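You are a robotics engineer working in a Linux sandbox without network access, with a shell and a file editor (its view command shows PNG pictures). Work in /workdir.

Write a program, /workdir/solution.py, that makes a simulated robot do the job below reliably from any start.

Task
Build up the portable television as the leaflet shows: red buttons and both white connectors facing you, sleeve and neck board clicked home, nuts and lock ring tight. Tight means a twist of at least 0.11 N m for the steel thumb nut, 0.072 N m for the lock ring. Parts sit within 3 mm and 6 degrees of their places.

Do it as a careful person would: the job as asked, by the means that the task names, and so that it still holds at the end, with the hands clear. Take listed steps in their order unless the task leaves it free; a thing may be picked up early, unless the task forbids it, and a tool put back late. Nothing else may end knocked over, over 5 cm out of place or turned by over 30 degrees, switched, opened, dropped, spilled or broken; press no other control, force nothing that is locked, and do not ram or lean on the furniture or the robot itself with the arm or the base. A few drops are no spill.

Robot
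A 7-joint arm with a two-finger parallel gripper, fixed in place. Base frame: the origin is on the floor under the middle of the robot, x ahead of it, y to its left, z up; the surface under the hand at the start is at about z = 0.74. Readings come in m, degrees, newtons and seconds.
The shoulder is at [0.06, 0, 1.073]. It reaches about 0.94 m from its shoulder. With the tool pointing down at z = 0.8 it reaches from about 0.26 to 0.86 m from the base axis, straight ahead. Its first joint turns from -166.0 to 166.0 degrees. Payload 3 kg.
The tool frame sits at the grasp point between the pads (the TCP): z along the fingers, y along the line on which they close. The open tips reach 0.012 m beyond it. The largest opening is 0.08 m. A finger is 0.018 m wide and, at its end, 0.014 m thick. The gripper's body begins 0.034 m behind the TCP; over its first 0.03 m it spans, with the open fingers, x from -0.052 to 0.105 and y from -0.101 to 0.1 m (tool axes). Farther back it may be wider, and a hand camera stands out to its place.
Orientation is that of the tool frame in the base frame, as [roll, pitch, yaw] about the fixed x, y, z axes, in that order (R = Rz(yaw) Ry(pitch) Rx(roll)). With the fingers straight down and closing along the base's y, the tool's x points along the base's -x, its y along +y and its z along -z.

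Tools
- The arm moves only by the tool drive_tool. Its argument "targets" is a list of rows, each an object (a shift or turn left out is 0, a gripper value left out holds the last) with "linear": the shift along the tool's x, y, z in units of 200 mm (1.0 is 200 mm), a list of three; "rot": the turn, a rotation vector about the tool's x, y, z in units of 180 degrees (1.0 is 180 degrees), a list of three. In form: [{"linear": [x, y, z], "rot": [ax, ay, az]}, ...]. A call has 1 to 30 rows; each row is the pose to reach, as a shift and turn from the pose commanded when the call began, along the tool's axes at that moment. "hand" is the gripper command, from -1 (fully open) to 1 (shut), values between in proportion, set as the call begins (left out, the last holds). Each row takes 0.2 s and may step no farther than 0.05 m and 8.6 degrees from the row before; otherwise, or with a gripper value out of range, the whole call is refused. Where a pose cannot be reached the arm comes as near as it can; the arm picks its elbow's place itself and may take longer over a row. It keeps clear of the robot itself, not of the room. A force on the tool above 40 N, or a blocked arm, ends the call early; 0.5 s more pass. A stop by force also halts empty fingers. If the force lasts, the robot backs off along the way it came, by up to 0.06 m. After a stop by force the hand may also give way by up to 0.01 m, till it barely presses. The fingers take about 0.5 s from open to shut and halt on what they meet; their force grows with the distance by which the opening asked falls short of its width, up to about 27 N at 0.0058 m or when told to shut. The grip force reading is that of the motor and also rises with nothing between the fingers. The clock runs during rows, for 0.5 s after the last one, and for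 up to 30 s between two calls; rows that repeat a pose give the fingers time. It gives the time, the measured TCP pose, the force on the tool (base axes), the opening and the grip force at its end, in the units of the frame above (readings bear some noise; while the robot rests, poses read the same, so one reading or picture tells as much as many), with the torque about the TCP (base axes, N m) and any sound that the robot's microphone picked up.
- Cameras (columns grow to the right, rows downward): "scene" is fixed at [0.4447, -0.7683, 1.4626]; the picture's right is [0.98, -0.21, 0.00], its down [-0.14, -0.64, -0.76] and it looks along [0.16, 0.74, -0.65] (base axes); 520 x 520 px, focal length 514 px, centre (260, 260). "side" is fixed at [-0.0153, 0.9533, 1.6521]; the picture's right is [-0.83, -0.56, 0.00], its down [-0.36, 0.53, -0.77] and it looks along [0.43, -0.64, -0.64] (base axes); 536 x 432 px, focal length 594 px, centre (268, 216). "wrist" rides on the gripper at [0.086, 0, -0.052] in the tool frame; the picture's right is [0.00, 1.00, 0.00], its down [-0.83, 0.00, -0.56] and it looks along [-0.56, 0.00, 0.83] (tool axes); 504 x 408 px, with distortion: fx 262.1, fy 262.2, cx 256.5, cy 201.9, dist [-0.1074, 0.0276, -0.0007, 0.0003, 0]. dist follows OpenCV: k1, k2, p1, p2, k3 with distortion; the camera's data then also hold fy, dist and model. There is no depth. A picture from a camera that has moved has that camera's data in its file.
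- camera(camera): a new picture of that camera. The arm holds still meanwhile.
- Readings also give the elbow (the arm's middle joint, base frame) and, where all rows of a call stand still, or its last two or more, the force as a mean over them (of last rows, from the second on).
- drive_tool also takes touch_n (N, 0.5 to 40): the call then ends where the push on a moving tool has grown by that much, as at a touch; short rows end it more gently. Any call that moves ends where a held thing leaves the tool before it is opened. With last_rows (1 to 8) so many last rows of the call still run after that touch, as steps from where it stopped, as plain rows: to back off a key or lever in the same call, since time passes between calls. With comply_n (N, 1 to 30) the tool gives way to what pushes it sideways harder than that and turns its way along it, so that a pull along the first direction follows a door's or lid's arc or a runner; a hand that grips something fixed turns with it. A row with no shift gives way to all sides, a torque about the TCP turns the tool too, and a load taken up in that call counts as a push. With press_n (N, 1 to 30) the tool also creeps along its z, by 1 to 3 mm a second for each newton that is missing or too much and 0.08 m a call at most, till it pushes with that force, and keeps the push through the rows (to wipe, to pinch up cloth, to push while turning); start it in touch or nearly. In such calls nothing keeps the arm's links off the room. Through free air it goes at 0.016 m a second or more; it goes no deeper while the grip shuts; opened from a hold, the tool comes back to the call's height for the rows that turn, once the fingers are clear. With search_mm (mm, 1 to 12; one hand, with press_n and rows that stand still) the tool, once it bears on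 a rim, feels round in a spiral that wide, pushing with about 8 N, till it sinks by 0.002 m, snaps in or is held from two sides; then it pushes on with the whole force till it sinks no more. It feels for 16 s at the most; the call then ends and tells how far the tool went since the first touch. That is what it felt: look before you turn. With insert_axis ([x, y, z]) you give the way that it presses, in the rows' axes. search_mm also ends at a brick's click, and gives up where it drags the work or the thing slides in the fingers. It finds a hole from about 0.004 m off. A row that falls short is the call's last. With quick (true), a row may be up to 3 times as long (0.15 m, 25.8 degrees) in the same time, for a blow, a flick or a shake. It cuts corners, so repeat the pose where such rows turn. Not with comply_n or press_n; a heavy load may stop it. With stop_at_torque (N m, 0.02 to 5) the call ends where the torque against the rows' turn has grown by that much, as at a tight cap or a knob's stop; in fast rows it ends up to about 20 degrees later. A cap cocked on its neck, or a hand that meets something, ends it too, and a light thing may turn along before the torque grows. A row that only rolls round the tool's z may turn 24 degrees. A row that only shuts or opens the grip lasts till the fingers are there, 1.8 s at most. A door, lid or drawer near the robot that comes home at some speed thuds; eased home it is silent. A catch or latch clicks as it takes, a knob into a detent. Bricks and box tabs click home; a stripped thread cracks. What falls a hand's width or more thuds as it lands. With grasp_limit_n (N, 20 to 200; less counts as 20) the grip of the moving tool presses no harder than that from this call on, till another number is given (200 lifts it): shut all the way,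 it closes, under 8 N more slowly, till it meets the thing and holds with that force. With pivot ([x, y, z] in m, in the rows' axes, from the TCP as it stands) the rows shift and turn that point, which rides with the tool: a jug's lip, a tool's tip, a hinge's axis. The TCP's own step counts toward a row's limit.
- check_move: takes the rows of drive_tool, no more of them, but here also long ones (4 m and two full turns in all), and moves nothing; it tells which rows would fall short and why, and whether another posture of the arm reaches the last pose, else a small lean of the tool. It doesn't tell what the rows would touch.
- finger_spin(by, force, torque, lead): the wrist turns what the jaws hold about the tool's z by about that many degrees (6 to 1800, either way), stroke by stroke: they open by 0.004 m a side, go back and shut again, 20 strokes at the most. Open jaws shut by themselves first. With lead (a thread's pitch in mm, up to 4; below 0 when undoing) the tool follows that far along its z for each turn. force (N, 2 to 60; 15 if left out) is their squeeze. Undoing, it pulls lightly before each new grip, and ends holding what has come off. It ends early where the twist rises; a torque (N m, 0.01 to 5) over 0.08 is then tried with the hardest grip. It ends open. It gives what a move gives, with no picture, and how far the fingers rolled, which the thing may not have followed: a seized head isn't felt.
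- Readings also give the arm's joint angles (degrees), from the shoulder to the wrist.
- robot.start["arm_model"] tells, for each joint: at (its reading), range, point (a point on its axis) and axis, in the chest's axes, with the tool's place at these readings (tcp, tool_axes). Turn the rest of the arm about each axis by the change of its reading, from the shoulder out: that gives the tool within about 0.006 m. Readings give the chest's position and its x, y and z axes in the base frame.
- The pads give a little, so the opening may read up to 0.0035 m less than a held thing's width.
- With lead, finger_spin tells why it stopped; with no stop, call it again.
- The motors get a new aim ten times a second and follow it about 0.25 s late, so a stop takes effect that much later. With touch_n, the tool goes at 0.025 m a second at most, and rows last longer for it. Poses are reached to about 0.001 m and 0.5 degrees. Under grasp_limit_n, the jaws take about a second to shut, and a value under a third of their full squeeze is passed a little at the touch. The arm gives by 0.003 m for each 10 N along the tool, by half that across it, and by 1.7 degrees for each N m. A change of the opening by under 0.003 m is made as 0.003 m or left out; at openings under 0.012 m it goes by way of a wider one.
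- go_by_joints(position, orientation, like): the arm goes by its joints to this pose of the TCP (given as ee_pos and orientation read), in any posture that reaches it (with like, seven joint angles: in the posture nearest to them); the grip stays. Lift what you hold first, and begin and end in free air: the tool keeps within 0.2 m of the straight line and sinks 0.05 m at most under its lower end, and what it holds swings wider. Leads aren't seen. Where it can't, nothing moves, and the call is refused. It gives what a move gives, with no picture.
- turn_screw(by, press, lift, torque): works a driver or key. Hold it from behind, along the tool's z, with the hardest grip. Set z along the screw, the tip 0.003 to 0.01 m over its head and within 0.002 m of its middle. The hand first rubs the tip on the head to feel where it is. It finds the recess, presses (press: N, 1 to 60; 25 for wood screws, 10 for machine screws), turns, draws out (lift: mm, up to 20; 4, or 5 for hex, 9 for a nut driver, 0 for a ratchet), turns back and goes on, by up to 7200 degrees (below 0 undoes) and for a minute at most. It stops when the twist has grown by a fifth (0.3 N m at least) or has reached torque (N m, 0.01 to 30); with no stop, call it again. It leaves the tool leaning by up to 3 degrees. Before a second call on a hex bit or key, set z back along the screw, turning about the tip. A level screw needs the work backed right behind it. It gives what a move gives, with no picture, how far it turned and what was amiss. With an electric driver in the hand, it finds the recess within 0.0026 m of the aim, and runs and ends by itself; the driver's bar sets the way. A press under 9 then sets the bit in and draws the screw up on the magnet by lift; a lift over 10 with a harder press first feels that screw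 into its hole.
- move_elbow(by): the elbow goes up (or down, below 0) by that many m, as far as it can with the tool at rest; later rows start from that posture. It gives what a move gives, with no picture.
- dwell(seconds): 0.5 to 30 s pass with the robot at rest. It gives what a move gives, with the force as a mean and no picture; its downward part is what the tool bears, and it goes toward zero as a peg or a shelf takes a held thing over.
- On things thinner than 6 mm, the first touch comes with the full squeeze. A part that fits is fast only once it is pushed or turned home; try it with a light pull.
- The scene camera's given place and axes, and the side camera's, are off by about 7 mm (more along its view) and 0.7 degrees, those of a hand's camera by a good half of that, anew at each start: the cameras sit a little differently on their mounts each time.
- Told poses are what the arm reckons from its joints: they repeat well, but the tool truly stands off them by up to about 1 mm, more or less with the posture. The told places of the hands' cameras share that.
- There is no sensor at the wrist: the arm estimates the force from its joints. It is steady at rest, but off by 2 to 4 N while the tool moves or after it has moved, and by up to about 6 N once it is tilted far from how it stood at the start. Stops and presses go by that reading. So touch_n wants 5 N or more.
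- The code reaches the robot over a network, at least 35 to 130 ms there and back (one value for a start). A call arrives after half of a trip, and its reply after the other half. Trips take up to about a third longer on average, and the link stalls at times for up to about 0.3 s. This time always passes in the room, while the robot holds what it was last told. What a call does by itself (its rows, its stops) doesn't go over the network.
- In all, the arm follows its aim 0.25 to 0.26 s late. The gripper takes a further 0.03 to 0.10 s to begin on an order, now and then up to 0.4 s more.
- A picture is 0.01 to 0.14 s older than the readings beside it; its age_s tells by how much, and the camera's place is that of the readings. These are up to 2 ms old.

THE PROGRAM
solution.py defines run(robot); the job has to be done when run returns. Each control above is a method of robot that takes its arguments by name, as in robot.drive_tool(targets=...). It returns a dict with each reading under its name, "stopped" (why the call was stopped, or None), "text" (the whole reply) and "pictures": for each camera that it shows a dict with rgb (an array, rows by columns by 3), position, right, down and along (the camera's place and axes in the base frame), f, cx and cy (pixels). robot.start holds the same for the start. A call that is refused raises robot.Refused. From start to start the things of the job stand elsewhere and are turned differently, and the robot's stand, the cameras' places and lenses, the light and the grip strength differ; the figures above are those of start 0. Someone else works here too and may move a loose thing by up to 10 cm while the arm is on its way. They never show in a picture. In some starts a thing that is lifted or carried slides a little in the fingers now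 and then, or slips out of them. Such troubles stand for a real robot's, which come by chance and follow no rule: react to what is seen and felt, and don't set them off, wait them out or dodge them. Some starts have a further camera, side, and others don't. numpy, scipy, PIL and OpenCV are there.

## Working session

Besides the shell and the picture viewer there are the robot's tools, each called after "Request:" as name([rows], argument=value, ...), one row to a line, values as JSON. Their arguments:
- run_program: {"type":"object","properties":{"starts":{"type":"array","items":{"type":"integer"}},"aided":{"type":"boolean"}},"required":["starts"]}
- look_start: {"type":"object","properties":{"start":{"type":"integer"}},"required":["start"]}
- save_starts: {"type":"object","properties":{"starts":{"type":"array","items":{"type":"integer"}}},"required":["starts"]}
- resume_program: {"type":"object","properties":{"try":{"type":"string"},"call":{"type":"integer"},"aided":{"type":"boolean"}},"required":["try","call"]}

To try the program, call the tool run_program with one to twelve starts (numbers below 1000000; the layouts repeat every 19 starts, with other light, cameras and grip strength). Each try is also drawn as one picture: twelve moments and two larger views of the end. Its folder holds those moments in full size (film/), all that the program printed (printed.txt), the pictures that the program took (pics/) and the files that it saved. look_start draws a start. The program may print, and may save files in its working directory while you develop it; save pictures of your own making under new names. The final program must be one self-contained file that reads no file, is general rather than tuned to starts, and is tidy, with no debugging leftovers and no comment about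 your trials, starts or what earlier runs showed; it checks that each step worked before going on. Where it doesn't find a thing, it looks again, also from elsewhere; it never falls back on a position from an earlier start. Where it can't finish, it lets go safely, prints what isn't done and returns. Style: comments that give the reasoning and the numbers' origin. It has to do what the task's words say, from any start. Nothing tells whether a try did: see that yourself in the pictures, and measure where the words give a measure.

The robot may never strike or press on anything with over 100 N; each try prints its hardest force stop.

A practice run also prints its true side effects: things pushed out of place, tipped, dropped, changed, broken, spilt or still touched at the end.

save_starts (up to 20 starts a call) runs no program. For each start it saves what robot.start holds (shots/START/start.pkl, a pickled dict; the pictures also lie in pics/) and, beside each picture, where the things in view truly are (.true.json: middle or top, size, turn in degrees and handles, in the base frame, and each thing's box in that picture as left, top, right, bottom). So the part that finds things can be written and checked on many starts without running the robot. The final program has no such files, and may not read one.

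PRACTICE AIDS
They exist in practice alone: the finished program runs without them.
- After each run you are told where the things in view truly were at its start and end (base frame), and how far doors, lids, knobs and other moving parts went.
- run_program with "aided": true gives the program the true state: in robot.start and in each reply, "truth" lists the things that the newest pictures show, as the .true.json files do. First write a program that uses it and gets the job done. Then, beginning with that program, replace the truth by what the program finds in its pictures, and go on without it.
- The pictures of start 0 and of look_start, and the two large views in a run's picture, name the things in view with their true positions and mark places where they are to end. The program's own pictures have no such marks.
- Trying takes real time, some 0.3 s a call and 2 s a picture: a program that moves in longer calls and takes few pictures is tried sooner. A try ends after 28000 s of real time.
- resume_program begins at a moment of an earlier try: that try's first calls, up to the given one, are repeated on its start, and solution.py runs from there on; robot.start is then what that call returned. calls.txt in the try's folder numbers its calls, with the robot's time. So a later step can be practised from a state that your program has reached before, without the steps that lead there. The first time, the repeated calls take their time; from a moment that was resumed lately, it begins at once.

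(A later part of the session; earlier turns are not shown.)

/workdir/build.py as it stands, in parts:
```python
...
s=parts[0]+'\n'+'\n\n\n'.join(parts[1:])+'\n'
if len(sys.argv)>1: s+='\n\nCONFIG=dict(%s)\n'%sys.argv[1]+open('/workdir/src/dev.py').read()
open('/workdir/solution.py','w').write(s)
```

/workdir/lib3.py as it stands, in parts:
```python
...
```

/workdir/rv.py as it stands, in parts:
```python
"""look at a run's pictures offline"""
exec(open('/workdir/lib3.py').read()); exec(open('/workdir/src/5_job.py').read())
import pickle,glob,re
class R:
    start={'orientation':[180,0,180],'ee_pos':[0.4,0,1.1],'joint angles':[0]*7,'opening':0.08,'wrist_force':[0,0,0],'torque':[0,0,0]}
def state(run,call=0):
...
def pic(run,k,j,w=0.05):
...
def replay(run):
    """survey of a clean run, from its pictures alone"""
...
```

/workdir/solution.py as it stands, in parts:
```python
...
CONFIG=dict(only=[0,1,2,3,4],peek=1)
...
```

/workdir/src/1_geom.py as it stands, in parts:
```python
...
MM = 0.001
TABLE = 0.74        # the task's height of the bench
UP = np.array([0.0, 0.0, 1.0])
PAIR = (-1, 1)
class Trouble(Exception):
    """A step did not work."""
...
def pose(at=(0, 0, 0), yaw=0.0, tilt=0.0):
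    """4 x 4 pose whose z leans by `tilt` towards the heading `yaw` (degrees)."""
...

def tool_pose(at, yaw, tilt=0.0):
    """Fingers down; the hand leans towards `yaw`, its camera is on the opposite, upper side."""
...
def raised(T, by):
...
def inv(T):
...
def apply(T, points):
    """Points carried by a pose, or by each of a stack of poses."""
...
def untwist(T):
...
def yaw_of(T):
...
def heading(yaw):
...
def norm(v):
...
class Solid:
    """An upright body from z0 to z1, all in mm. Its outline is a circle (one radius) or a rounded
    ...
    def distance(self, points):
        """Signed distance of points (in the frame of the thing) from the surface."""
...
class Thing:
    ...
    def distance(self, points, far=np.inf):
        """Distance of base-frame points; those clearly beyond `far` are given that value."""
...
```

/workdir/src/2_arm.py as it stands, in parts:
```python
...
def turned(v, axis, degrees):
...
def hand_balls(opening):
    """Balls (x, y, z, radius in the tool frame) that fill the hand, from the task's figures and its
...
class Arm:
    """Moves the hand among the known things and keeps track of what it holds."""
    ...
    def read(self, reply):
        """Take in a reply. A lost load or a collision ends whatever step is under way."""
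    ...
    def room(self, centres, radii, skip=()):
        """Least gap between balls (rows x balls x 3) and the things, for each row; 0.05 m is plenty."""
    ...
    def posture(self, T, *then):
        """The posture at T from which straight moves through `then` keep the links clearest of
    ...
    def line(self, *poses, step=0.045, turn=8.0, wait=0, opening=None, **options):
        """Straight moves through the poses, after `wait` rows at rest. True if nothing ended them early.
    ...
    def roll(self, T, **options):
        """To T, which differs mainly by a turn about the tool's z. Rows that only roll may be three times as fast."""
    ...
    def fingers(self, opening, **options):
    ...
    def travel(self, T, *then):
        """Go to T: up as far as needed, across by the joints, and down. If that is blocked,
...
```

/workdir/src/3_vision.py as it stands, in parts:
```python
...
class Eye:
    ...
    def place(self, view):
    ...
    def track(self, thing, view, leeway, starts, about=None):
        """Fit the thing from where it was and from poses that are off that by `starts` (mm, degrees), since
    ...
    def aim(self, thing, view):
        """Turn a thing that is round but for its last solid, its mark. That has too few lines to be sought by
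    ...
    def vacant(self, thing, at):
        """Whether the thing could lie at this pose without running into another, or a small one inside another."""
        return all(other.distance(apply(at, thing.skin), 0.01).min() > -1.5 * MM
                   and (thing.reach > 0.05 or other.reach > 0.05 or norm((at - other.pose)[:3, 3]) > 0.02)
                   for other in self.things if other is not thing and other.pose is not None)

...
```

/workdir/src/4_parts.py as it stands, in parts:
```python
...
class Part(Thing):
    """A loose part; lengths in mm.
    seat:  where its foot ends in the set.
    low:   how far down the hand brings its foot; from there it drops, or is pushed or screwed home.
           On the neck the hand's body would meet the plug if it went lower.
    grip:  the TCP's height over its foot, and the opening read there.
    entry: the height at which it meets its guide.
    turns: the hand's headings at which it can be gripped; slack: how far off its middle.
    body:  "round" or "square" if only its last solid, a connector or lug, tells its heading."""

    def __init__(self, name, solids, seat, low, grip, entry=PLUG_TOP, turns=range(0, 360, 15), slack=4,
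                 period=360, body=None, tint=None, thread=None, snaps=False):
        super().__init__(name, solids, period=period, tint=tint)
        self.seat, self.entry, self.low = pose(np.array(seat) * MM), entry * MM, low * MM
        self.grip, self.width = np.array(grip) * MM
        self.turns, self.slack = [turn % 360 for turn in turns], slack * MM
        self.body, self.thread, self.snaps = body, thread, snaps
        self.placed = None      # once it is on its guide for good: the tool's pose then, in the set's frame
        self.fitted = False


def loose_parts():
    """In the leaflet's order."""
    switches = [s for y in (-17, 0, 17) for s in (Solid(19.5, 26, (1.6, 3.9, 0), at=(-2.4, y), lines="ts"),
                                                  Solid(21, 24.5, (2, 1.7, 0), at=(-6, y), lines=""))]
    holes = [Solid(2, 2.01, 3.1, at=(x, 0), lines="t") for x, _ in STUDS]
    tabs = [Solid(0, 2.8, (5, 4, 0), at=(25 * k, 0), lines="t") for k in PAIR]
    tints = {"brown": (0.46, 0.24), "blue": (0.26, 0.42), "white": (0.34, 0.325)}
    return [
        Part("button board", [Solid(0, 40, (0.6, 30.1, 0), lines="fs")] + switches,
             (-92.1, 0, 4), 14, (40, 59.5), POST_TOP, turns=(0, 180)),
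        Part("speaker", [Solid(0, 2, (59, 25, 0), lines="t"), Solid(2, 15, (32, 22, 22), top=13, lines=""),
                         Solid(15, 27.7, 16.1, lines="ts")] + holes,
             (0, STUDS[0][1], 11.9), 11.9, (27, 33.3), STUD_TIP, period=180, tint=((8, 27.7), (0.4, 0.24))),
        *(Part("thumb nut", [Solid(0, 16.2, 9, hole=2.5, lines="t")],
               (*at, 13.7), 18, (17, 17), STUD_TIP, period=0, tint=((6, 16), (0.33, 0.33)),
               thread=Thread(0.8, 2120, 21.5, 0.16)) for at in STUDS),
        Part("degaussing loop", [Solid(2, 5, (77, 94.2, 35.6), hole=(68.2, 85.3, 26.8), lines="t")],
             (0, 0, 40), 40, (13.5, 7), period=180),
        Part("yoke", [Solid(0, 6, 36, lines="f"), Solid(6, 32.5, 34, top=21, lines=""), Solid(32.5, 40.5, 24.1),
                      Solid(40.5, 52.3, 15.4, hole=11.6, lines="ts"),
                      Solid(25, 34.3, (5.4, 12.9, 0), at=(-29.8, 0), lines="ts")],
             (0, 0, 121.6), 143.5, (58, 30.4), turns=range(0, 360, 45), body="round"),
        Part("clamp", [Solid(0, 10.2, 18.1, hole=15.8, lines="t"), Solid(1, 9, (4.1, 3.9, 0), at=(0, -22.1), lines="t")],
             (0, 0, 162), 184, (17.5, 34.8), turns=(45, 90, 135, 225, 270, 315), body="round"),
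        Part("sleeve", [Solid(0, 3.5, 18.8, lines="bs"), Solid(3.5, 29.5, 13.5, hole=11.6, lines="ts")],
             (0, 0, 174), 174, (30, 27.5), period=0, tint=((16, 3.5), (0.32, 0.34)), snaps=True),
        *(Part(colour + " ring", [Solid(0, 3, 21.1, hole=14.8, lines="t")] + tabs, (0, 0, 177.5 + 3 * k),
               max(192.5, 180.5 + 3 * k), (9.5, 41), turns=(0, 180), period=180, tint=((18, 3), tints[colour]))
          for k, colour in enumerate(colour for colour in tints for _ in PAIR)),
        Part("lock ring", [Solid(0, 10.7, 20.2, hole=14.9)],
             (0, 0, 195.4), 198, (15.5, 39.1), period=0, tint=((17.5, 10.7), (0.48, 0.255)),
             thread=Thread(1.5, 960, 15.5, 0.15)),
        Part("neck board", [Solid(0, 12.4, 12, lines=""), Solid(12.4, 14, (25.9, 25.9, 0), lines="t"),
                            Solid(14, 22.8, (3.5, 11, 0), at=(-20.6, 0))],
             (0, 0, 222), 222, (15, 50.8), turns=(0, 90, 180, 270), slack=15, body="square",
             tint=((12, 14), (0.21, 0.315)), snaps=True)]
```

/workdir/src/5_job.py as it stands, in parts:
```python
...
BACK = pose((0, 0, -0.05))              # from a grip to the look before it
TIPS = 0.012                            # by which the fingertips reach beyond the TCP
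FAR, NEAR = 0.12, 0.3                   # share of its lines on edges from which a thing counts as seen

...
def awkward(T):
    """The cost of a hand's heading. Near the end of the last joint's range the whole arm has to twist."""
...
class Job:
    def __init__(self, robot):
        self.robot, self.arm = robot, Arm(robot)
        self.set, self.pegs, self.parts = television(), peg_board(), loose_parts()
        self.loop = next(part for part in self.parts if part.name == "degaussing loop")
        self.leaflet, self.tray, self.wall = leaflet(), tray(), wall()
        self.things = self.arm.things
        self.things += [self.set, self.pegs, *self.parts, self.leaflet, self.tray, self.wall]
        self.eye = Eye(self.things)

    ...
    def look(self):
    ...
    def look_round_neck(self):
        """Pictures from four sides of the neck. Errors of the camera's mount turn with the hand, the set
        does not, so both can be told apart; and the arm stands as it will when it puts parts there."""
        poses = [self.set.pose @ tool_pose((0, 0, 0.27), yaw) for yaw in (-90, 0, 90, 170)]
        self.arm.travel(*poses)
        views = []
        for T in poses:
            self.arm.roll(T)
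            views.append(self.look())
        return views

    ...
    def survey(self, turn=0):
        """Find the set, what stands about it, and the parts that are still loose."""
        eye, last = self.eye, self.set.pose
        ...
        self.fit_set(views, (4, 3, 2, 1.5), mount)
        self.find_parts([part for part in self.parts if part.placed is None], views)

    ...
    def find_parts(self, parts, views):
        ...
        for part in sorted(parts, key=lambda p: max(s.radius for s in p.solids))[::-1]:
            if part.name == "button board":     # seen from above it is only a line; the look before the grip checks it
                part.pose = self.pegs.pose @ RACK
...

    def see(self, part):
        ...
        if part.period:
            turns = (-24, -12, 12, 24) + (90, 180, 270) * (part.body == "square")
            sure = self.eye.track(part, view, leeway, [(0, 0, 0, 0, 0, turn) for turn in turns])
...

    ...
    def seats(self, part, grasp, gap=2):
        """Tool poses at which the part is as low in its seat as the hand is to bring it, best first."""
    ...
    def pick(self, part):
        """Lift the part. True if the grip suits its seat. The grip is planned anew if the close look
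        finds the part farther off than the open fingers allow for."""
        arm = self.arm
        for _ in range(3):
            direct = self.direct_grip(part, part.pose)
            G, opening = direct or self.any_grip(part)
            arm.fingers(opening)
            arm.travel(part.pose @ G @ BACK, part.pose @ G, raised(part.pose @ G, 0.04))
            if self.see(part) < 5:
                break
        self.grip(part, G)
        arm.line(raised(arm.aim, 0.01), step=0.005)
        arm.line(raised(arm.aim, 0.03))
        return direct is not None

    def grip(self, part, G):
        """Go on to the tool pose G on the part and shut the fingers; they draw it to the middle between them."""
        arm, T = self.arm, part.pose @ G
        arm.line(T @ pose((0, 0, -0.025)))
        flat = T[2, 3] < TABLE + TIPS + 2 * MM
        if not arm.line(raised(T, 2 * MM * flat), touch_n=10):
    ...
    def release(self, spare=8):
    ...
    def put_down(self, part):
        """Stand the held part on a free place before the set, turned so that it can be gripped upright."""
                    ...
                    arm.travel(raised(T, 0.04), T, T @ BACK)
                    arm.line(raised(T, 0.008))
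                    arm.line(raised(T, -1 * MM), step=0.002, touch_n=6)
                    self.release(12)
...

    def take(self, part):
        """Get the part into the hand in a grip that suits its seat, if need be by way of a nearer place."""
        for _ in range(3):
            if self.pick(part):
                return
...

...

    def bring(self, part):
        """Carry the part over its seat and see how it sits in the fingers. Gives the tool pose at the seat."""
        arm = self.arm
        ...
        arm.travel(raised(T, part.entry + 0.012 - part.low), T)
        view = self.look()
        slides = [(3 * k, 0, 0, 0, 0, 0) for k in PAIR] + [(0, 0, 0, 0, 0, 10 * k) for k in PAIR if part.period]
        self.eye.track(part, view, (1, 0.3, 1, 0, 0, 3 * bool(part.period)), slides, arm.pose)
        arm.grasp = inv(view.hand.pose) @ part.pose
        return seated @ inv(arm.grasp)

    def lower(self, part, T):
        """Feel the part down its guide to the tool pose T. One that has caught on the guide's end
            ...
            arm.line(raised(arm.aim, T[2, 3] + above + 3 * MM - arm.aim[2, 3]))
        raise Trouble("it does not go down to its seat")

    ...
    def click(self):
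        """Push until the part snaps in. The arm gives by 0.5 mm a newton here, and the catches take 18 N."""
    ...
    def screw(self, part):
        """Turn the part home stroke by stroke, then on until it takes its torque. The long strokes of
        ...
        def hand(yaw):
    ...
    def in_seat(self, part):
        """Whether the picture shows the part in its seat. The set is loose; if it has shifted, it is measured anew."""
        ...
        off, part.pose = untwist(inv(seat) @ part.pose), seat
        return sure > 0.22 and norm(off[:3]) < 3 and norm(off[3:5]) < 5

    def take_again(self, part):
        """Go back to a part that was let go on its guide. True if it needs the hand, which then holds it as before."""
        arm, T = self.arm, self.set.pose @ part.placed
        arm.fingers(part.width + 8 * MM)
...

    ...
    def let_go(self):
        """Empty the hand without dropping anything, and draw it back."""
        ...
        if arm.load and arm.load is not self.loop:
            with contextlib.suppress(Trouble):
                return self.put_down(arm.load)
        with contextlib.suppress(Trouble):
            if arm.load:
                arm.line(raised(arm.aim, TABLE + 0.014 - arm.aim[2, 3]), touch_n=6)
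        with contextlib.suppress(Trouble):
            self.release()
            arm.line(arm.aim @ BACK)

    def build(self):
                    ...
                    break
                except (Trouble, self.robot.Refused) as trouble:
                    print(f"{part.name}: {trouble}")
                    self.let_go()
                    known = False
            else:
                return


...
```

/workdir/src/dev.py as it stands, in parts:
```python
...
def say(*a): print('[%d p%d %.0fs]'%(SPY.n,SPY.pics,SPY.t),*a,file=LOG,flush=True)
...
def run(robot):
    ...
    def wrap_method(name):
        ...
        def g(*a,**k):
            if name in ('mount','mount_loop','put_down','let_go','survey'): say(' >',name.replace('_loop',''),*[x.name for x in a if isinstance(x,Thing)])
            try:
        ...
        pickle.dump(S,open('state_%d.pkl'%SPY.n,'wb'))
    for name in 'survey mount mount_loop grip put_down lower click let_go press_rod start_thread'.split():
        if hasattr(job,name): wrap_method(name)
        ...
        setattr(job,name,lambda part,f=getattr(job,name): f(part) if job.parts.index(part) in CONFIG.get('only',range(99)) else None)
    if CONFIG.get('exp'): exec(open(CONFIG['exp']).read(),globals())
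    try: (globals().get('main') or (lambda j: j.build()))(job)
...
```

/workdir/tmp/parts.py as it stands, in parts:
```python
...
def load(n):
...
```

```bash
cd /workdir; cat > tmp/t13.py <<'E'
exec(open('/workdir/rv.py').read())
np.set_printoptions(precision=1,suppress=True,linewidth=200)
out={}
for run,k,i in pickle.load(open('tmp/inhand.pkl','rb')):
    if i!=0: continue
    j=state(run); p=j.parts[i]; v=pic(run,k,j,p.width); j.things[:]=[p]; T=v.hand.pose; row=[]
    for th,h,tilt in ((0.6,40,0),(0.8,40,0),(1.0,40,0),(0.8,40,2),(0.8,40.4,2),(0.8,39.6,2)):
        p.solids[0]=Solid(0,h,(th,30.1,0))
        p.pose=P=T@inv(tool_pose(UP*p.grip,0))
        slides = [(0, 0, z, 0, 0, 0) for z in (-2,2,5,8)] + [(0, 0, 0, 0, 0, 10 * k) for k in PAIR]
        s=j.eye.track(p,v,(1,0.3,1,0,tilt,3),slides,T); x=untwist(inv(T)@p.pose@inv(P)@T); foot=(inv(T)@p.pose)[0,3]/MM
        row.append([foot,x[2],x[4],x[5],s*10]); out.setdefault((th,h,tilt),[]).append(row[-1])
np.set_printoptions(precision=2)
for k,v in out.items(): print(k,np.mean(v,0),np.std(v,0),np.sort(np.abs(np.array(v)[:,3]))[-6:])
E
python3 tmp/t13.py; grep -h "track button" runs/04[258]*/log.txt | awk 'NR%3==0' | cut -c1-150 | head -20
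```

```text
(0.6, 40, 0) [-0.44 -0.22  0.   -0.02  5.17] [0.34 0.26 0.   0.46 0.34] [0.52 0.74 0.8  0.82 1.17 1.2 ]
(0.8, 40, 0) [-0.67 -0.01  0.   -0.1   5.06] [0.42 0.3  0.   0.48 0.38] [0.6  0.65 0.73 0.87 1.23 1.35]
(1.0, 40, 0) [-0.91  0.13  0.   -0.12  5.28] [0.45 0.34 0.   0.49 0.4 ] [0.61 0.61 0.74 0.99 1.25 1.28]
(0.8, 40, 2) [-0.81 -0.43 -1.19 -0.06  5.61] [0.39 0.27 0.45 0.42 0.35] [0.47 0.56 0.56 0.72 1.12 1.25]
(0.8, 40.4, 2) [-1.19 -0.05 -1.65 -0.09  5.25] [0.41 0.26 0.43 0.42 0.39] [0.46 0.59 0.67 0.74 1.04 1.23]
(0.8, 39.6, 2) [-0.41 -0.84 -0.82 -0.05  5.4 ] [0.41 0.26 0.5  0.43 0.31] [0.51 0.52 0.6  0.65 1.2  1.29]
[56 p16 105s]   track button board 0.50 [ 0.  -0.2  0.2 -0.  -0.  -0.6] true [-0.2  0.2 -0.4] yaw -1 tilt 1
[56 p16 108s]   track button board 0.56 [ 0.1 -0.3 -0.2  0.  -0.   0.1] true [-0.5  0.2  1.2] yaw 0 tilt 2
[56 p16 103s]   track button board 0.49 [-0.4  0.   0.3 -0.  -0.  -0.2] true [-0.7 -0.1 -0.2] yaw -0 tilt 2
[56 p16 108s]   track button board 0.49 [ 0.6 -0.1  0.1 -0.  -0.  -0.7] true [-0.3 -0.6 -0.4] yaw -1 tilt 2
[56 p16 103s]   track button board 0.42 [-1.8  0.2  0.7 -0.   0.   0.7] true [ 1.4  0.3 -0.1] yaw 1 tilt 2
[57 p16 104s]   track button board 0.50 [ 0.1 -0.1  0.7 -0.  -0.   0.3] true [-1.1 -0.8  0.2] yaw 0 tilt 1
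[56 p16 105s]   track button board 0.55 [-0.   0.1 -0.3  0.  -0.  -0.2] true [-1.1 -0.2  0.3] yaw -0 tilt 1
[56 p16 104s]   track button board 0.49 [ 0.3  0.1  0.3 -0.   0.  -0.2] true [-0.8 -0.1 -0.3] yaw -0 tilt 2
[56 p16 106s]   track button board 0.51 [ 0.3 -0.1 -0.6 -0.   0.   0.1] true [0.1 0.2 0.6] yaw -1 tilt 2
[56 p16 108s]   track button board 0.56 [-0.1  0.2 -0.3  0.   0.   0.2] true [-0.1 -0.2  0.1] yaw 0 tilt 2
[56 p16 104s]   track button board 0.47 [ 0.2 -0.   0.4  0.  -0.   0.3] true [ 0.1 -0.3 -0.8] yaw 0 tilt 2
[56 p16 106s]   track button board 0.49 [-0.4 -0.4 -0.5  0.   0.  -1.1] true [0.2 0.5 0.2] yaw -0 tilt 1
[56 p16 103s]   track button board 0.52 [-0.1  0.1 -0.4  0.  -0.  -0.2] true [-1.  -0.6  1. ] yaw -0 tilt 2
[56 p16 103s]   track button board 0.41 [-1.2 -0.2  0.3  0.  -0.  -0.3] true [ 1.8  0.3 -0.4] yaw -0 tilt 2
[56 p16 102s]   track button board 0.47 [0.1 0.1 0.2 0.  0.  0.2] true [0.6 0.1 0. ] yaw 0 tilt 2
[56 p16 104s]   track button board 0.54 [-0.5 -0.2  0.2  0.  -0.   0.4] true [-0.7  0.3 -0.1] yaw 0 tilt 2
[56 p16 105s]   track button board 0.46 [ 0.9 -0.3  0.1 -0.   0.  -0.3] true [ 0.2  0.7 -0.3] yaw -0 tilt 2
[57 p16 105s]   track button board 0.49 [-0.2 -0.   0.3 -0.  -0.   0.3] true [-0.9  0.2  0.1] yaw 0 tilt 2
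[56 p16 103s]   track button board 0.52 [-1.5  0.3  0.2 -0.   0.   0.2] true [-0.5 -1.4  0.6] yaw -0 tilt 2
[56 p16 100s]   track button board 0.48 [ 0.2 -0.3  0.  -0.   0.  -0.6] true [-1.3  0.7  0.9] yaw -1 tilt 2
```

```bash
cd /workdir; python3 - <<'E'
p='src/4_parts.py'; s=open(p).read()
def rep(a,b):
    global s
    assert s.count(a)==1,(s.count(a),a); s=s.replace(a,b)
rep('[Solid(0, 40, (0.6, 30.1, 0), lines="fs")]','[Solid(0, 40, (0.6, 30.1, 0))]')
rep('''    body:  "round" or "square" if only its last solid, a connector or lug, tells its heading."""
''','''    body:  "round" or "square" if only its last solid, a connector or lug, tells its heading.
    pinch: where the fingers take its connector, lug or tabs once it is seated, in the set's frame: the
           heading from the neck, the TCP's distance and height, the hand's lean, and the width there."""
''')
rep('''period=360, body=None, tint=None, thread=None, snaps=False):''','''period=360, body=None, tint=None, thread=None, snaps=False, pinch=None):''')
rep('''self.body, self.thread, self.snaps = body, thread, snaps''','''self.body, self.thread, self.snaps, self.pinch = body, thread, snaps, pinch''')
rep('''turns=range(0, 360, 45), body="round"),''','''turns=range(0, 360, 45), body="round", pinch=(180, 36.5, 158, 30, 25.8)),''')
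rep('''turns=(45, 90, 135, 225, 270, 315), body="round"),''','''turns=(45, 90, 135, 225, 270, 315), body="round",
             pinch=(-90, 33.3, 172, 30, 8)),''')
rep('''period=180, tint=((18, 3), tints[colour]))
''','''period=180, tint=((18, 3), tints[colour]),
               pinch=(180, 32.5, 189.5, 3, 8) if k == 5 else None)      # one pinch takes the tabs of all six
''')
open(p,'w').write(s)

p='src/5_job.py'; s=open(p).read()
rep('''FAR, NEAR = 0.12, 0.3                   # share of its lines on edges from which a thing counts as seen''',
'''# The share of its lines on edges from which a thing counts as seen: from afar, half hidden, and close by.
FAR, PARTLY, NEAR = 0.12, 0.22, 0.3''')
rep('''        self.loop = next(part for part in self.parts if part.name == "degaussing loop")
''','''        named = {part.name: part for part in self.parts}
        self.board, self.loop = named["button board"], named["degaussing loop"]
''')
rep('''tool_pose((0, 0, 0.27), yaw) for yaw in (-90''','''tool_pose((0, 0, 0.27 + 0.03 * bool(self.arm.load)), yaw) for yaw in (-90''')
rep('''self.parts if part.placed is None], views)''','''self.parts if part.placed is None and part is not self.arm.load], views)''')
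rep('''if part.name == "button board":     # seen''','''if part is self.board:      # seen''')
rep('''(90, 180, 270) * (part.body''','''(90, 180, -90) * (part.body''')
rep('''                    arm.line(raised(T, 0.008))
''','''                    arm.line(raised(T, 0.015))      # it may hang lower in the fingers than thought
''')
rep('''        """Get the part into the hand in a grip that suits its seat, if need be by way of a nearer place."""
        for _ in range(3):
            if self.pick(part):''','''        """Get the part into the hand in a grip that suits its seat, if need be by way of a nearer place."""
        for _ in range(3):
            if self.arm.load is part or self.pick(part):''')
rep('''        """Carry the part over its seat and see how it sits in the fingers. Gives the tool pose at the seat."""''',
'''        """Carry the part over its seat and see how it sits in the fingers, in which it may have sunk or turned.
        Gives the tool pose at the seat. One that has sunk by 3 mm hangs by too little to be pushed."""''')
rep('''        view = self.look()
        slides = [(3 * k, 0, 0, 0, 0, 0) for k in PAIR] + [(0, 0, 0, 0, 0, 10 * k) for k in PAIR if part.period]
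        self.eye.track(part, view, (1, 0.3, 1, 0, 0, 3 * bool(part.period)), slides, arm.pose)
        arm.grasp = inv(view.hand.pose) @ part.pose
        return''','''        view, gripped = self.look(), arm.grasp
        slides = [(0, 0, z, 0, 0, 0) for z in (-2, 2, 5, 8)] + [(0, 0, 0, 0, 0, a) for a in (-20, -10, 10, 20) if part.period]
        seen = self.eye.track(part, view, (1, 0.3, 1, 0, 0, 3 * bool(part.period)), slides, arm.pose) > PARTLY
        if seen:
            arm.grasp = inv(view.hand.pose) @ part.pose
        if part is not self.board and (not seen or norm((arm.grasp - gripped)[:3, 3]) > 3 * MM):
            raise Trouble("it has slid in the fingers")
        return''')
rep('''        raise Trouble("it does not go down to its seat")''','''        arm.line(raised(T, part.entry + 0.012 - part.low))
        raise Trouble("it does not go down to its seat")''')
rep("return sure > 0.22 and","return sure > PARTLY and")
rep('''    def take_again(self, part):
        """Go back to a part that was let go on its guide. True if it needs the hand, which then holds it as before."""
''','''    def square_up(self, part):
        """Nothing on the neck holds a part's heading, and it may turn in the fingers or as it drops. So pinch its
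        connector, lug or tabs from both sides: that turns them square, and the opening shows that they are."""
        arm = self.arm
        side, out, z, lean, width = part.pinch
        opening, at = (width + 30) * MM, (heading(side) * out + UP * z) * MM
        hands = [self.set.pose @ tool_pose(at, side + turn, tilt) for turn, tilt in ((0, lean), (180, -lean))]
        T = min(hands, key=awkward)
        arm.fingers(opening)
        arm.travel(T @ BACK, T)
        if not arm.line(T, step=0.005, touch_n=10):
            raise Trouble("the fingers met something")
        arm.fingers(0, grasp_limit_n=20)
        square = abs(arm.opening - width * MM) < 2 * MM
        arm.fingers((width + 10) * MM)
        arm.line(T @ BACK)
        if not square:
            raise Trouble("it does not turn square")

    def take_again(self, part):
        """Go back to a part that was let go on its guide. True if it needs the hand, which then holds it as before."""
''')
rep('''        arm = self.arm
        if part.placed is None:
            self.take(part)
            self.lower(part, self.bring(part))
            if part.snaps:
                self.click()
        elif not self.take_again(part):
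            return
        part.placed = inv(self.set.pose) @ arm.aim
        if part.thread:
            self.screw(part)
        else:
            self.release()
        arm.line(raised(arm.aim, 0.05))
        if not self.in_seat(part):
            raise Trouble("it is not in its seat")
''','''        arm = self.arm
        if part.placed is None:
            self.take(part)
            self.lower(part, self.bring(part))
            if part.snaps:
                self.click()
        if arm.load or self.take_again(part):
            part.placed = inv(self.set.pose) @ arm.aim
            if part.thread:
                self.screw(part)
            else:
                self.release()
            arm.line(raised(arm.aim, 0.05))
            if not self.in_seat(part):
                raise Trouble("it is not in its seat")
        if part.pinch:
            self.square_up(part)
''')
rep('''            with contextlib.suppress(Trouble):
                return self.put_down(arm.load)
        with contextlib.suppress(Trouble):
            if arm.load:
                arm.line(raised(arm.aim, TABLE + 0.014 - arm.aim[2, 3]), touch_n=6)
        with contextlib.suppress(Trouble):
''','''            with contextlib.suppress(*self.troubles):
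                return self.put_down(arm.load)
        with contextlib.suppress(*self.troubles):
            if arm.load:
                arm.line(raised(arm.aim, TABLE + 0.014 - arm.aim[2, 3]), touch_n=6)
        with contextlib.suppress(*self.troubles):
''')
rep('''        self.robot, self.arm = robot, Arm(robot)
''','''        self.robot, self.arm, self.troubles = robot, Arm(robot), (Trouble, robot.Refused)
''')
rep('''                except (Trouble, self.robot.Refused) as trouble:
                    print(f"{part.name}: {trouble}")
                    self.let_go()
                    known = False
            else:
                return
''','''                except self.troubles as trouble:
                    print(f"{part.name}: {trouble}")
                    if self.arm.load is not self.board:     # that would fall flat, and could not be taken up again
                        self.let_go()
                    known = False
            else:
                return self.let_go()
''')
rep('''    with contextlib.suppress(Trouble):
        job.arm.line''','''    with contextlib.suppress(*job.troubles):
        job.arm.line''')
open(p,'w').write(s)
E
sed -i 's/^class R:$/class R:\n    Refused=KeyError/' rv.py; cat tmp/dry.py
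```

```text
exec(open('/workdir/tmp/ov.py').read().split("if __name__=='__main__':\n    ims")[0])
class Fake:
    class Refused(Exception): pass
    def __init__(s):
        s.q=np.array([[22.1, -36.2, 0.4, 148.4, 0.3, 67.8, 22.2]]); s.T=forward(s.q)[0][0]; s.w=0.08; s.t=0; s.start=s.reply(); s.width=0; s.said=0
    def reply(s,x=''): return {'orientation':Rotation.from_matrix(s.T[:3,:3]).as_euler('xyz',degrees=True),'ee_pos':s.T[:3,3].copy(),'joint angles':s.q[0],'opening':s.w,'wrist_force':[0,0,0],'torque':[0,0,0],'text':'snap rose to the torque','time':s.t}
    def drive_tool(s,targets,hand=None,**k):
        T0=s.T
        for r in targets:
            last=s.T; s.T=T0@twist(np.r_[np.array(r['linear'])*200,np.array(r['rot'])*180]); s.q,ok=follow(s.q,s.T); s.t+=max(0.2,norm((s.T-last)[:3,3])/0.025*('touch_n' in k))
            if not ok[0] and s.said!=s.width: s.said=s.width; print('!! not reached',s.width,s.T[:3,3],s.q)
        if hand is not None: s.w=max(s.width,(1-hand)*0.04)
        s.t+=0.6; return s.reply()
    def go_by_joints(s,position,orientation,like):
        s.t+=0.6+np.abs(s.q-like).max()/37; s.q=np.array([like]); s.T=forward(s.q)[0][0]; return s.reply()
    def finger_spin(s,**k): s.t+=10; return s.reply()
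    def dwell(s,seconds): s.t+=seconds; return s.reply()
class V0:
    def __init__(s,T): s.hand=Thing('h',hand_shape(0.01),T)
for n in map(int,sys.argv[1:]):
    j0,N,L,V=restored(n); del V,L; F=Fake(); j=Job(F)
    for t,u in zip(j.things,j0.things): t.pose=u.pose
    j.arm.edge=j0.arm.edge; j.look=lambda: (F.dwell(0.7),V0(j.arm.pose))[1]; j.see=lambda p: 0*len([j.look()]); j.eye.fit=j.eye.track=lambda *a,**k: 0.5; j.arm.pose=j.arm.aim
    log=[]; pd=j.put_down
    def put_down(p): log.append('%s(t%d y%d r%.0f)'%(p.name[:6],tilt_of(j.arm.aim@tool_pose((0,0,0),0)),hand_yaw(inv(j.arm.grasp))%90,j.arm.hand_room(raised(j.arm.aim,-0.04)[None],p.width+0.008,[p])[0]/MM)); pd(p)
    st,pr=j.start_thread,j.press_rod; j.start_thread=lambda p:(st(p),True)[1]; j.press_rod=lambda *a:0*pr(*a)
    j.put_down=put_down; t0=time.time()
    for p in j.parts:
        F.width=p.width
        try: (j.mount_loop if p is j.loop else j.mount)(p)
        except Exception as e:
            log.append('\n   FAIL %s %r at %s\n'%(p.name,e,p.pose[:2,3])); j.arm.load=None; p.pose=j.set.pose@p.seat; p.placed=np.eye(4)
            if not isinstance(e,Trouble): import traceback; traceback.print_exc()
    print(n,n%19,'sim %.0f cpu %.0f'%(F.t,time.time()-t0),*log)
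```

```bash
cd /workdir; cat > tmp/t15.py <<'E'
exec(open('/workdir/rv.py').read())
j=state('047_start100025')
for p in j.parts: p.pose=None
for p in j.parts:
    p.pose=j.set.pose@p.seat
    if p.pinch:
        side,out,z,lean,width=p.pinch; at=(heading(side)*out+UP*z)*MM
        for turn,tilt in ((0,lean),(180,-lean)):
            T=j.set.pose@tool_pose(at,side+turn,tilt); way=np.array([T@pose((0,0,-b)) for b in (0,0.01,0.02,0.03,0.05)])
            B,F=hand_balls((width+30)*MM); Fs=hand_balls(width*MM)[1]
            j.arm.q=np.array([[0,0,0,90,0,90,0.]])
            print(p.name,turn,'awk %.1f'%awkward(T),'body',j.arm.room(apply(way,B[:,:3]),B[:,3])/MM,'open',j.arm.room(apply(way,F[:,:3]),F[:,3])/MM,'shut',[round(min(s.distance(apply(inv(t.pose)@T,Fs[:,:3]))-Fs[:,3])/MM,1) for t in j.parts[5:] if t.pose is not None and t.name in('yoke','clamp','sleeve',p.name) for s in t.solids][:12],j.arm.posture(T@BACK,T))
j=state('047_start100025')
for t in j.things:
    if t.pose is not None: print(t.name,np.round(t.pose[:3,3],3),round(yaw_of(t.pose)))
E
python3 tmp/t15.py
```

```text
yoke 0 awk 2.9 body [ 9.51 17.95 26.61 35.27 50.  ] open [14.47 16.03 20.38 27.37 44.61] shut [np.float64(17.5), np.float64(6.4), np.float64(4.8), np.float64(15.4), np.float64(-0.0)] [[ 84.22  59.72 -91.25 144.05 101.41  53.1  107.89]]
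yoke 180 awk 0.7 body [ 8.3  15.76 23.32 31.89 50.  ] open [14.47 16.03 20.38 27.37 44.61] shut [np.float64(17.5), np.float64(6.4), np.float64(4.8), np.float64(15.4), np.float64(-0.0)] [[  5.95   2.    -6.87 147.58  56.44   0.8  -57.11]]
clamp 0 awk 2.5 body [23.81 31.13 37.11 44.28 50.  ] open [ 7.27 15.67 21.11 28.57 40.01] shut [np.float64(31.0), np.float64(10.3), np.float64(1.9), np.float64(6.8), np.float64(15.8), np.float64(4.1), np.float64(-0.1)] [[-19.48  19.73  -2.1  109.8   31.4   66.03  51.51]]
clamp 180 awk 1.1 body [10.1  19.29 28.87 38.61 50.  ] open [ 7.27 15.67 21.11 28.57 40.01] shut [np.float64(31.0), np.float64(10.3), np.float64(1.9), np.float64(6.8), np.float64(15.8), np.float64(4.1), np.float64(-0.1)] [[ -19.48   19.73   -2.1   109.8    31.4    66.03 -128.49]]
white ring 0 awk 2.9 body [ 7.88 11.79 18.81 27.22 45.64] open [10.44 10.84 12.47 18.54 24.08] shut [np.float64(49.7), np.float64(24.4), np.float64(16.1), np.float64(11.1), np.float64(21.4), np.float64(9.9), np.float64(21.7), np.float64(6.4), np.float64(10.7), np.float64(4.5), np.float64(0.2), np.float64(43.9)] [[ -16.26    3.37    7.66  129.74    0.     43.95 -188.62]]
white ring 180 awk 0.7 body [ 6.52 11.79 18.81 27.22 45.64] open [10.44 10.84 12.47 18.54 24.08] shut [np.float64(49.7), np.float64(24.4), np.float64(16.1), np.float64(11.1), np.float64(21.4), np.float64(9.9), np.float64(21.7), np.float64(6.4), np.float64(10.7), np.float64(4.5), np.float64(0.2), np.float64(43.9)] [[-16.26   3.37   7.66 129.74  -0.    43.95  -8.62]]
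television [ 0.62 -0.08  0.74] 0
peg board [ 0.62 -0.41  0.74] 0
button board [ 0.71 -0.37  0.75] 0
speaker [0.94 0.08 0.74] 78
thumb nut [ 0.77 -0.36  0.74] 0
thumb nut [ 0.77 -0.29  0.74] 0
degaussing loop [0.58 0.16 0.74] 169
yoke [0.75 0.26 0.74] 0
clamp [ 0.56 -0.34  0.74] -59
sleeve [ 0.79 -0.43  0.74] 0
brown ring [ 0.64 -0.41  0.76] -1
brown ring [ 0.56 -0.34  0.76] 1
blue ring [ 0.56 -0.48  0.76] 0
blue ring [ 0.64 -0.34  0.76] 0
white ring [ 0.64 -0.48  0.76] 0
white ring [ 0.56 -0.41  0.76] 0
lock ring [ 0.75 -0.54  0.74] 0
neck board [0.83 0.03 0.74] -131
leaflet [ 0.83 -0.32  0.74] 0
tray [ 0.72 -0.67  0.74] 0
wall [1.05 0.   0.74] 0
```

```bash
cd /workdir; python3 - <<'E'
p='src/3_vision.py'; s=open(p).read()
a='''        return all(other.distance(apply(at, thing.skin), 0.01).min() > -1.5 * MM
'''
b='''        return all(other.distance(apply(raised(at, 3 * MM), thing.skin), 0.01).min() > -1.5 * MM
'''
assert a in s; s=s.replace(a,b)
a='''        """Whether the thing could lie at this pose without running into another, or a small one inside another."""
'''
b='''        """Whether the thing could lie at this pose without running into another, or a small one inside another.
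        It is lifted a little for that, since its foot would only graze the underside of a board."""
'''
assert a in s; s=s.replace(a,b)
open(p,'w').write(s)
p='src/dev.py'; s=open(p).read()
s=s.replace("press_rod start_thread'.split()","press_rod start_thread square_up'.split()")
s=s.replace("if name in ('mount','mount_loop','put_down','let_go','survey'): say","if name in ('mount','mount_loop','put_down','let_go','survey','square_up'): say")
s=s.replace("    if CONFIG.get('exp'): exec","""    if CONFIG.get('skew'):
        rel0=job.release; K=itertools.cycle(CONFIG['skew'])
        def release(*a):
            p=job.arm.load
            if p and p.placed is not None and p.period and p.entry>0.2 and not p.snaps: job.arm.roll(job.arm.aim@pose(yaw=next(K)))
            rel0(*a)
        job.release=release
        f0=job.arm.fingers
        def fingers(w,**k):
            f0(w,**k)
            if k.get('grasp_limit_n')==20: say('   pinch w %.1f'%(job.arm.opening/MM),job.arm.force,job.arm.q)
        job.arm.fingers=fingers
    if CONFIG.get('exp'): exec""")
open(p,'w').write(s)
E
python3 tmp/dry.py 190 193 198 201 205 2>&1 | tail; python3 build.py "only=[5,6,7,8,9,10,11,12,13],skew=[15,-15,0,15,-15,8,-15,15]"; mv runs/047_start100025/state_0.pkl tmp/old25.pkl; cat > tmp/t16.py <<'E'
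exec(open('/workdir/rv.py').read())
j=replay('047_start100025')
for t in j.things:
    if t.pose is not None: print(t.name,np.round(t.pose[:3,3]*1000),round(yaw_of(t.pose)))
E
python3 tmp/t16.py
```

```text
Traceback (most recent call last):
  File "/workdir/tmp/dry.py", line 21, in <module>
    j0,N,L,V=restored(n); del V,L; F=Fake(); j=Job(F)
             ~~~~~~~~^^^
  File "<string>", line 3, in restored
  File "<string>", line 38, in __init__
AttributeError: 'R' object has no attribute 'Refused'
television [625. -80. 740.] 0
peg board [ 625. -410.  740.] 0
button board [ 715. -370.  748.] 0
speaker [940.  78. 740.] 78
thumb nut [ 769. -356.  740.] 0
thumb nut [ 767. -290.  740.] 0
degaussing loop [577. 164. 740.] 169
yoke [749. 255. 740.] 0
clamp [ 615. -548.  740.] -180
sleeve [ 793. -429.  740.] 0
brown ring [ 635. -410.  760.] -1
brown ring [ 555. -340.  760.] 1
blue ring [ 555. -480.  760.] 0
blue ring [ 635. -340.  760.] 0
white ring [ 635. -480.  760.] 0
white ring [ 555. -410.  760.] 0
lock ring [ 753. -543.  740.] 0
neck board [834.  33. 740.] -131
leaflet [ 830. -318.  740.] 0
tray [ 719. -667.  740.] 0
wall [1052.    0.  740.] 0
```

```bash
cd /workdir; grep -n "class R" tmp/*.py | head; sed -i 's/^class R:$/class R:\n    Refused=KeyError/' tmp/ov.py; sed -i 's/st,pr=j.start_thread/sq=j.square_up\n    def square(p): F.width=p.pinch[4]*MM; sq(p)\n    j.square_up=square\n    st,pr=j.start_thread/' tmp/dry.py; python3 tmp/dry.py 190 193 198 201 205 2>&1 | tail
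```

```text
tmp/dry.py:3:    class Refused(Exception): pass
tmp/t_survey.py:3:class R:
Traceback (most recent call last):
  File "/workdir/tmp/dry.py", line 21, in <module>
    j0,N,L,V=restored(n); del V,L; F=Fake(); j=Job(F)
             ~~~~~~~~^^^
  File "<string>", line 3, in restored
  File "<string>", line 38, in __init__
AttributeError: 'R' object has no attribute 'Refused'
```

```bash
cd /workdir; sed -i 's/^class R:$/class R:\n    Refused=KeyError/' tmp/t_survey.py; python3 tmp/dry.py 190 193 198 201 205 2>&1 | tail
```

```text
   FAIL white ring Trouble('there is no free way') at [ 0.64 -0.38]
 
   FAIL white ring Trouble('there is no free way') at [ 0.56 -0.31]
 
   FAIL lock ring Trouble('there is no free way') at [ 0.77 -0.44]
 
   FAIL neck board Trouble('there is no free way') at [0.87 0.09]

201 11 sim 771 cpu 22 clamp(t10 y45 r16) lock r(t9 y90 r21)
205 15 sim 786 cpu 25 speake(t9 y30 r44) lock r(t19 y14 r17) neck b(t9 y75 r11)
```

```bash
cd /workdir; python3 tmp/dry.py 190 193 198 2>&1 | grep -v '^ *$' | cut -c1-200 | head -20
```

```text
190 0 sim 780 cpu 25 thumb (t9 y30 r8) yoke(t10 y89 r50) neck b(t20 y89 r25)
193 3 sim 761 cpu 21 yoke(t20 y44 r8) neck b(t19 y89 r25)
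!! not reached 0.0258 [0.56 0.02 0.94] [[-66.31   4.27  58.75 148.43 -59.44  -0.49  50.91]]
198 8 sim 455 cpu 19 
   FAIL clamp Trouble('there is no free way') at [ 0.78 -0.23]
   FAIL sleeve Trouble('there is no free way') at [ 0.78 -0.11]
   FAIL brown ring Trouble('there is no free way') at [ 0.64 -0.31]
   FAIL brown ring Trouble('there is no free way') at [ 0.56 -0.24]
   FAIL blue ring Trouble('there is no free way') at [ 0.64 -0.24]
   FAIL blue ring Trouble('there is no free way') at [ 0.56 -0.38]
   FAIL white ring Trouble('there is no free way') at [ 0.64 -0.38]
   FAIL white ring Trouble('there is no free way') at [ 0.56 -0.31]
   FAIL lock ring Trouble('there is no free way') at [ 0.77 -0.44]
   FAIL neck board Trouble('there is no free way') at [0.87 0.09]
```

```bash
cd /workdir; python3 - <<'E'
p='src/4_parts.py'; s=open(p).read()
def rep(a,b):
    global s
    assert s.count(a)==1,(s.count(a),a); s=s.replace(a,b)
rep('''tells its heading.
    pinch: where the fingers take its connector, lug or tabs once it is seated, in the set's frame: the
           heading from the neck, the TCP's distance and height, the hand's lean, and the width there."""
''','''tells its heading."""
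''')
rep(', snaps=False, pinch=None):',', snaps=False):')
rep('self.snaps, self.pinch = body, thread, snaps, pinch','self.snaps = body, thread, snaps')
rep(', pinch=(180, 36.5, 158, 30, 25.8)),','),')
rep(''',
             pinch=(-90, 33.3, 172, 30, 8)),''','),')
rep(''',
               pinch=(180, 32.5, 189.5, 3, 8) if k == 5 else None)      # one pinch takes the tabs of all six
''',''')
''')
open(p,'w').write(s)

p='src/5_job.py'; s=open(p).read()
rep('''        self.board, self.loop = named["button board"], named["degaussing loop"]
''','''        self.board, self.loop, self.last_ring = named["button board"], named["degaussing loop"], named["white ring"]
''')
a=s.index('    def square_up'); b=s.index('    def take_again')
s=s[:a]+'''    def square_tabs(self):
        """Nothing on the neck holds the rings' heading, and one may turn as it is let go. So pinch the tabs of
        all six at once, with the pads just off the rings' rims: that lines them up, and the opening,
        8 mm for one tab, shows that it has. The hand leans by 3 degrees to keep off the plug."""
        arm, T = self.arm, self.set.pose @ tool_pose((-0.0325, 0, 0.1895), 0, -3)
        arm.fingers(0.04)
        arm.travel(T @ BACK, T)
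        if not arm.line(T, step=0.005, touch_n=10):
            raise Trouble("the fingers met something")
        arm.fingers(0, grasp_limit_n=20)
        width = arm.opening
        arm.fingers(0.02)
        arm.line(T @ BACK)
        if abs(width - 8 * MM) > 2 * MM:
            raise Trouble("the tabs do not line up")

'''+s[b:]
rep('''        if part.pinch:
            self.square_up(part)
''','''        if part is self.last_ring:
            self.square_tabs()
''')
a=s.index('    def bring'); b=s.index('    def lower')
s=s[:a]+'''    def see_held(self, part):
        """See how the part sits in the fingers, in which it may have sunk or turned. True if it is still held well:
        one that has sunk by 3 mm hangs by too little to be pushed."""
        arm, view, gripped = self.arm, self.look(), self.arm.grasp
        slides = [(0, 0, z, 0, 0, 0) for z in (-2, 2, 5, 8)] + [(0, 0, 0, 0, 0, a) for a in (-20, -10, 10, 20) if part.period]
        seen = self.eye.track(part, view, (1, 0.3, 1, 0, 0, 3 * bool(part.period)), slides, arm.pose) > PARTLY
        if seen:
            arm.grasp = inv(view.hand.pose) @ part.pose
        return seen and norm((arm.grasp - gripped)[:3, 3]) < 3 * MM

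    def bring(self, part):
        """Carry the part over its seat. Gives the tool pose at the seat."""
        arm = self.arm
        T = next(self.seats(part, arm.grasp, gap=0), None)
        if T is None:
            raise Trouble("it cannot reach its seat in this grip")
        seated = T @ arm.grasp
        arm.travel(raised(T, part.entry + 0.012 - part.low), T)
        if not self.see_held(part) and part is not self.board:
            raise Trouble("it has slid in the fingers")
        return seated @ inv(arm.grasp)

'''+s[b:]
rep('''            if part.snaps:
                self.click()
        if arm.load or''','''            if part.snaps:
                self.click()
            if part.body == "round":        # no guide holds its heading, and once let go it is out of the hand's reach
                self.see_held(part)
                arm.roll(arm.aim @ pose(yaw=yaw_of(inv(self.set.pose) @ arm.pose @ arm.grasp)))
        if arm.load or''')
open(p,'w').write(s)

p='src/dev.py'; s=open(p).read()
s=s.replace('square_up','square_tabs')
rep("if p and p.placed is not None and p.period and p.entry>0.2 and not p.snaps: job","if p and p.placed is not None and p.period==180 and p.entry>0.2: job")
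rep("        f0=job.arm.fingers\n","""        low0=job.lower
        def lower(p,T):
            low0(p,T)
            if p.body=='round':
                a=next(K); job.arm.roll(job.arm.aim@pose(yaw=a)); job.arm.grasp=pose(yaw=-a)@job.arm.grasp
        job.lower=lower
        f0=job.arm.fingers
""")
open(p,'w').write(s)
p='tmp/dry.py'; s=open(p).read()
rep("""sq=j.square_up
    def square(p): F.width=p.pinch[4]*MM; sq(p)
    j.square_up=square""","""sq=j.square_tabs
    def square(): F.width=8*MM; sq()
    j.square_tabs=square""")
open(p,'w').write(s)
E
python3 tmp/dry.py 190 193 198 201 2>&1 | grep -v '^ *$' | cut -c1-200 | head -20; python3 build.py "only=[5,6,7,8,9,10,11,12,13,14],skew=[15,-15,0,15,-15,8,-15,15]"
```

```text
190 0 sim 766 cpu 23 thumb (t9 y30 r8) yoke(t10 y89 r50) neck b(t20 y89 r25)
193 3 sim 744 cpu 21 yoke(t20 y44 r8) neck b(t19 y89 r25)
198 8 sim 747 cpu 22 lock r(t20 y14 r15) neck b(t10 y0 r13)
201 11 sim 757 cpu 28 clamp(t10 y45 r16) lock r(t9 y90 r21)
```

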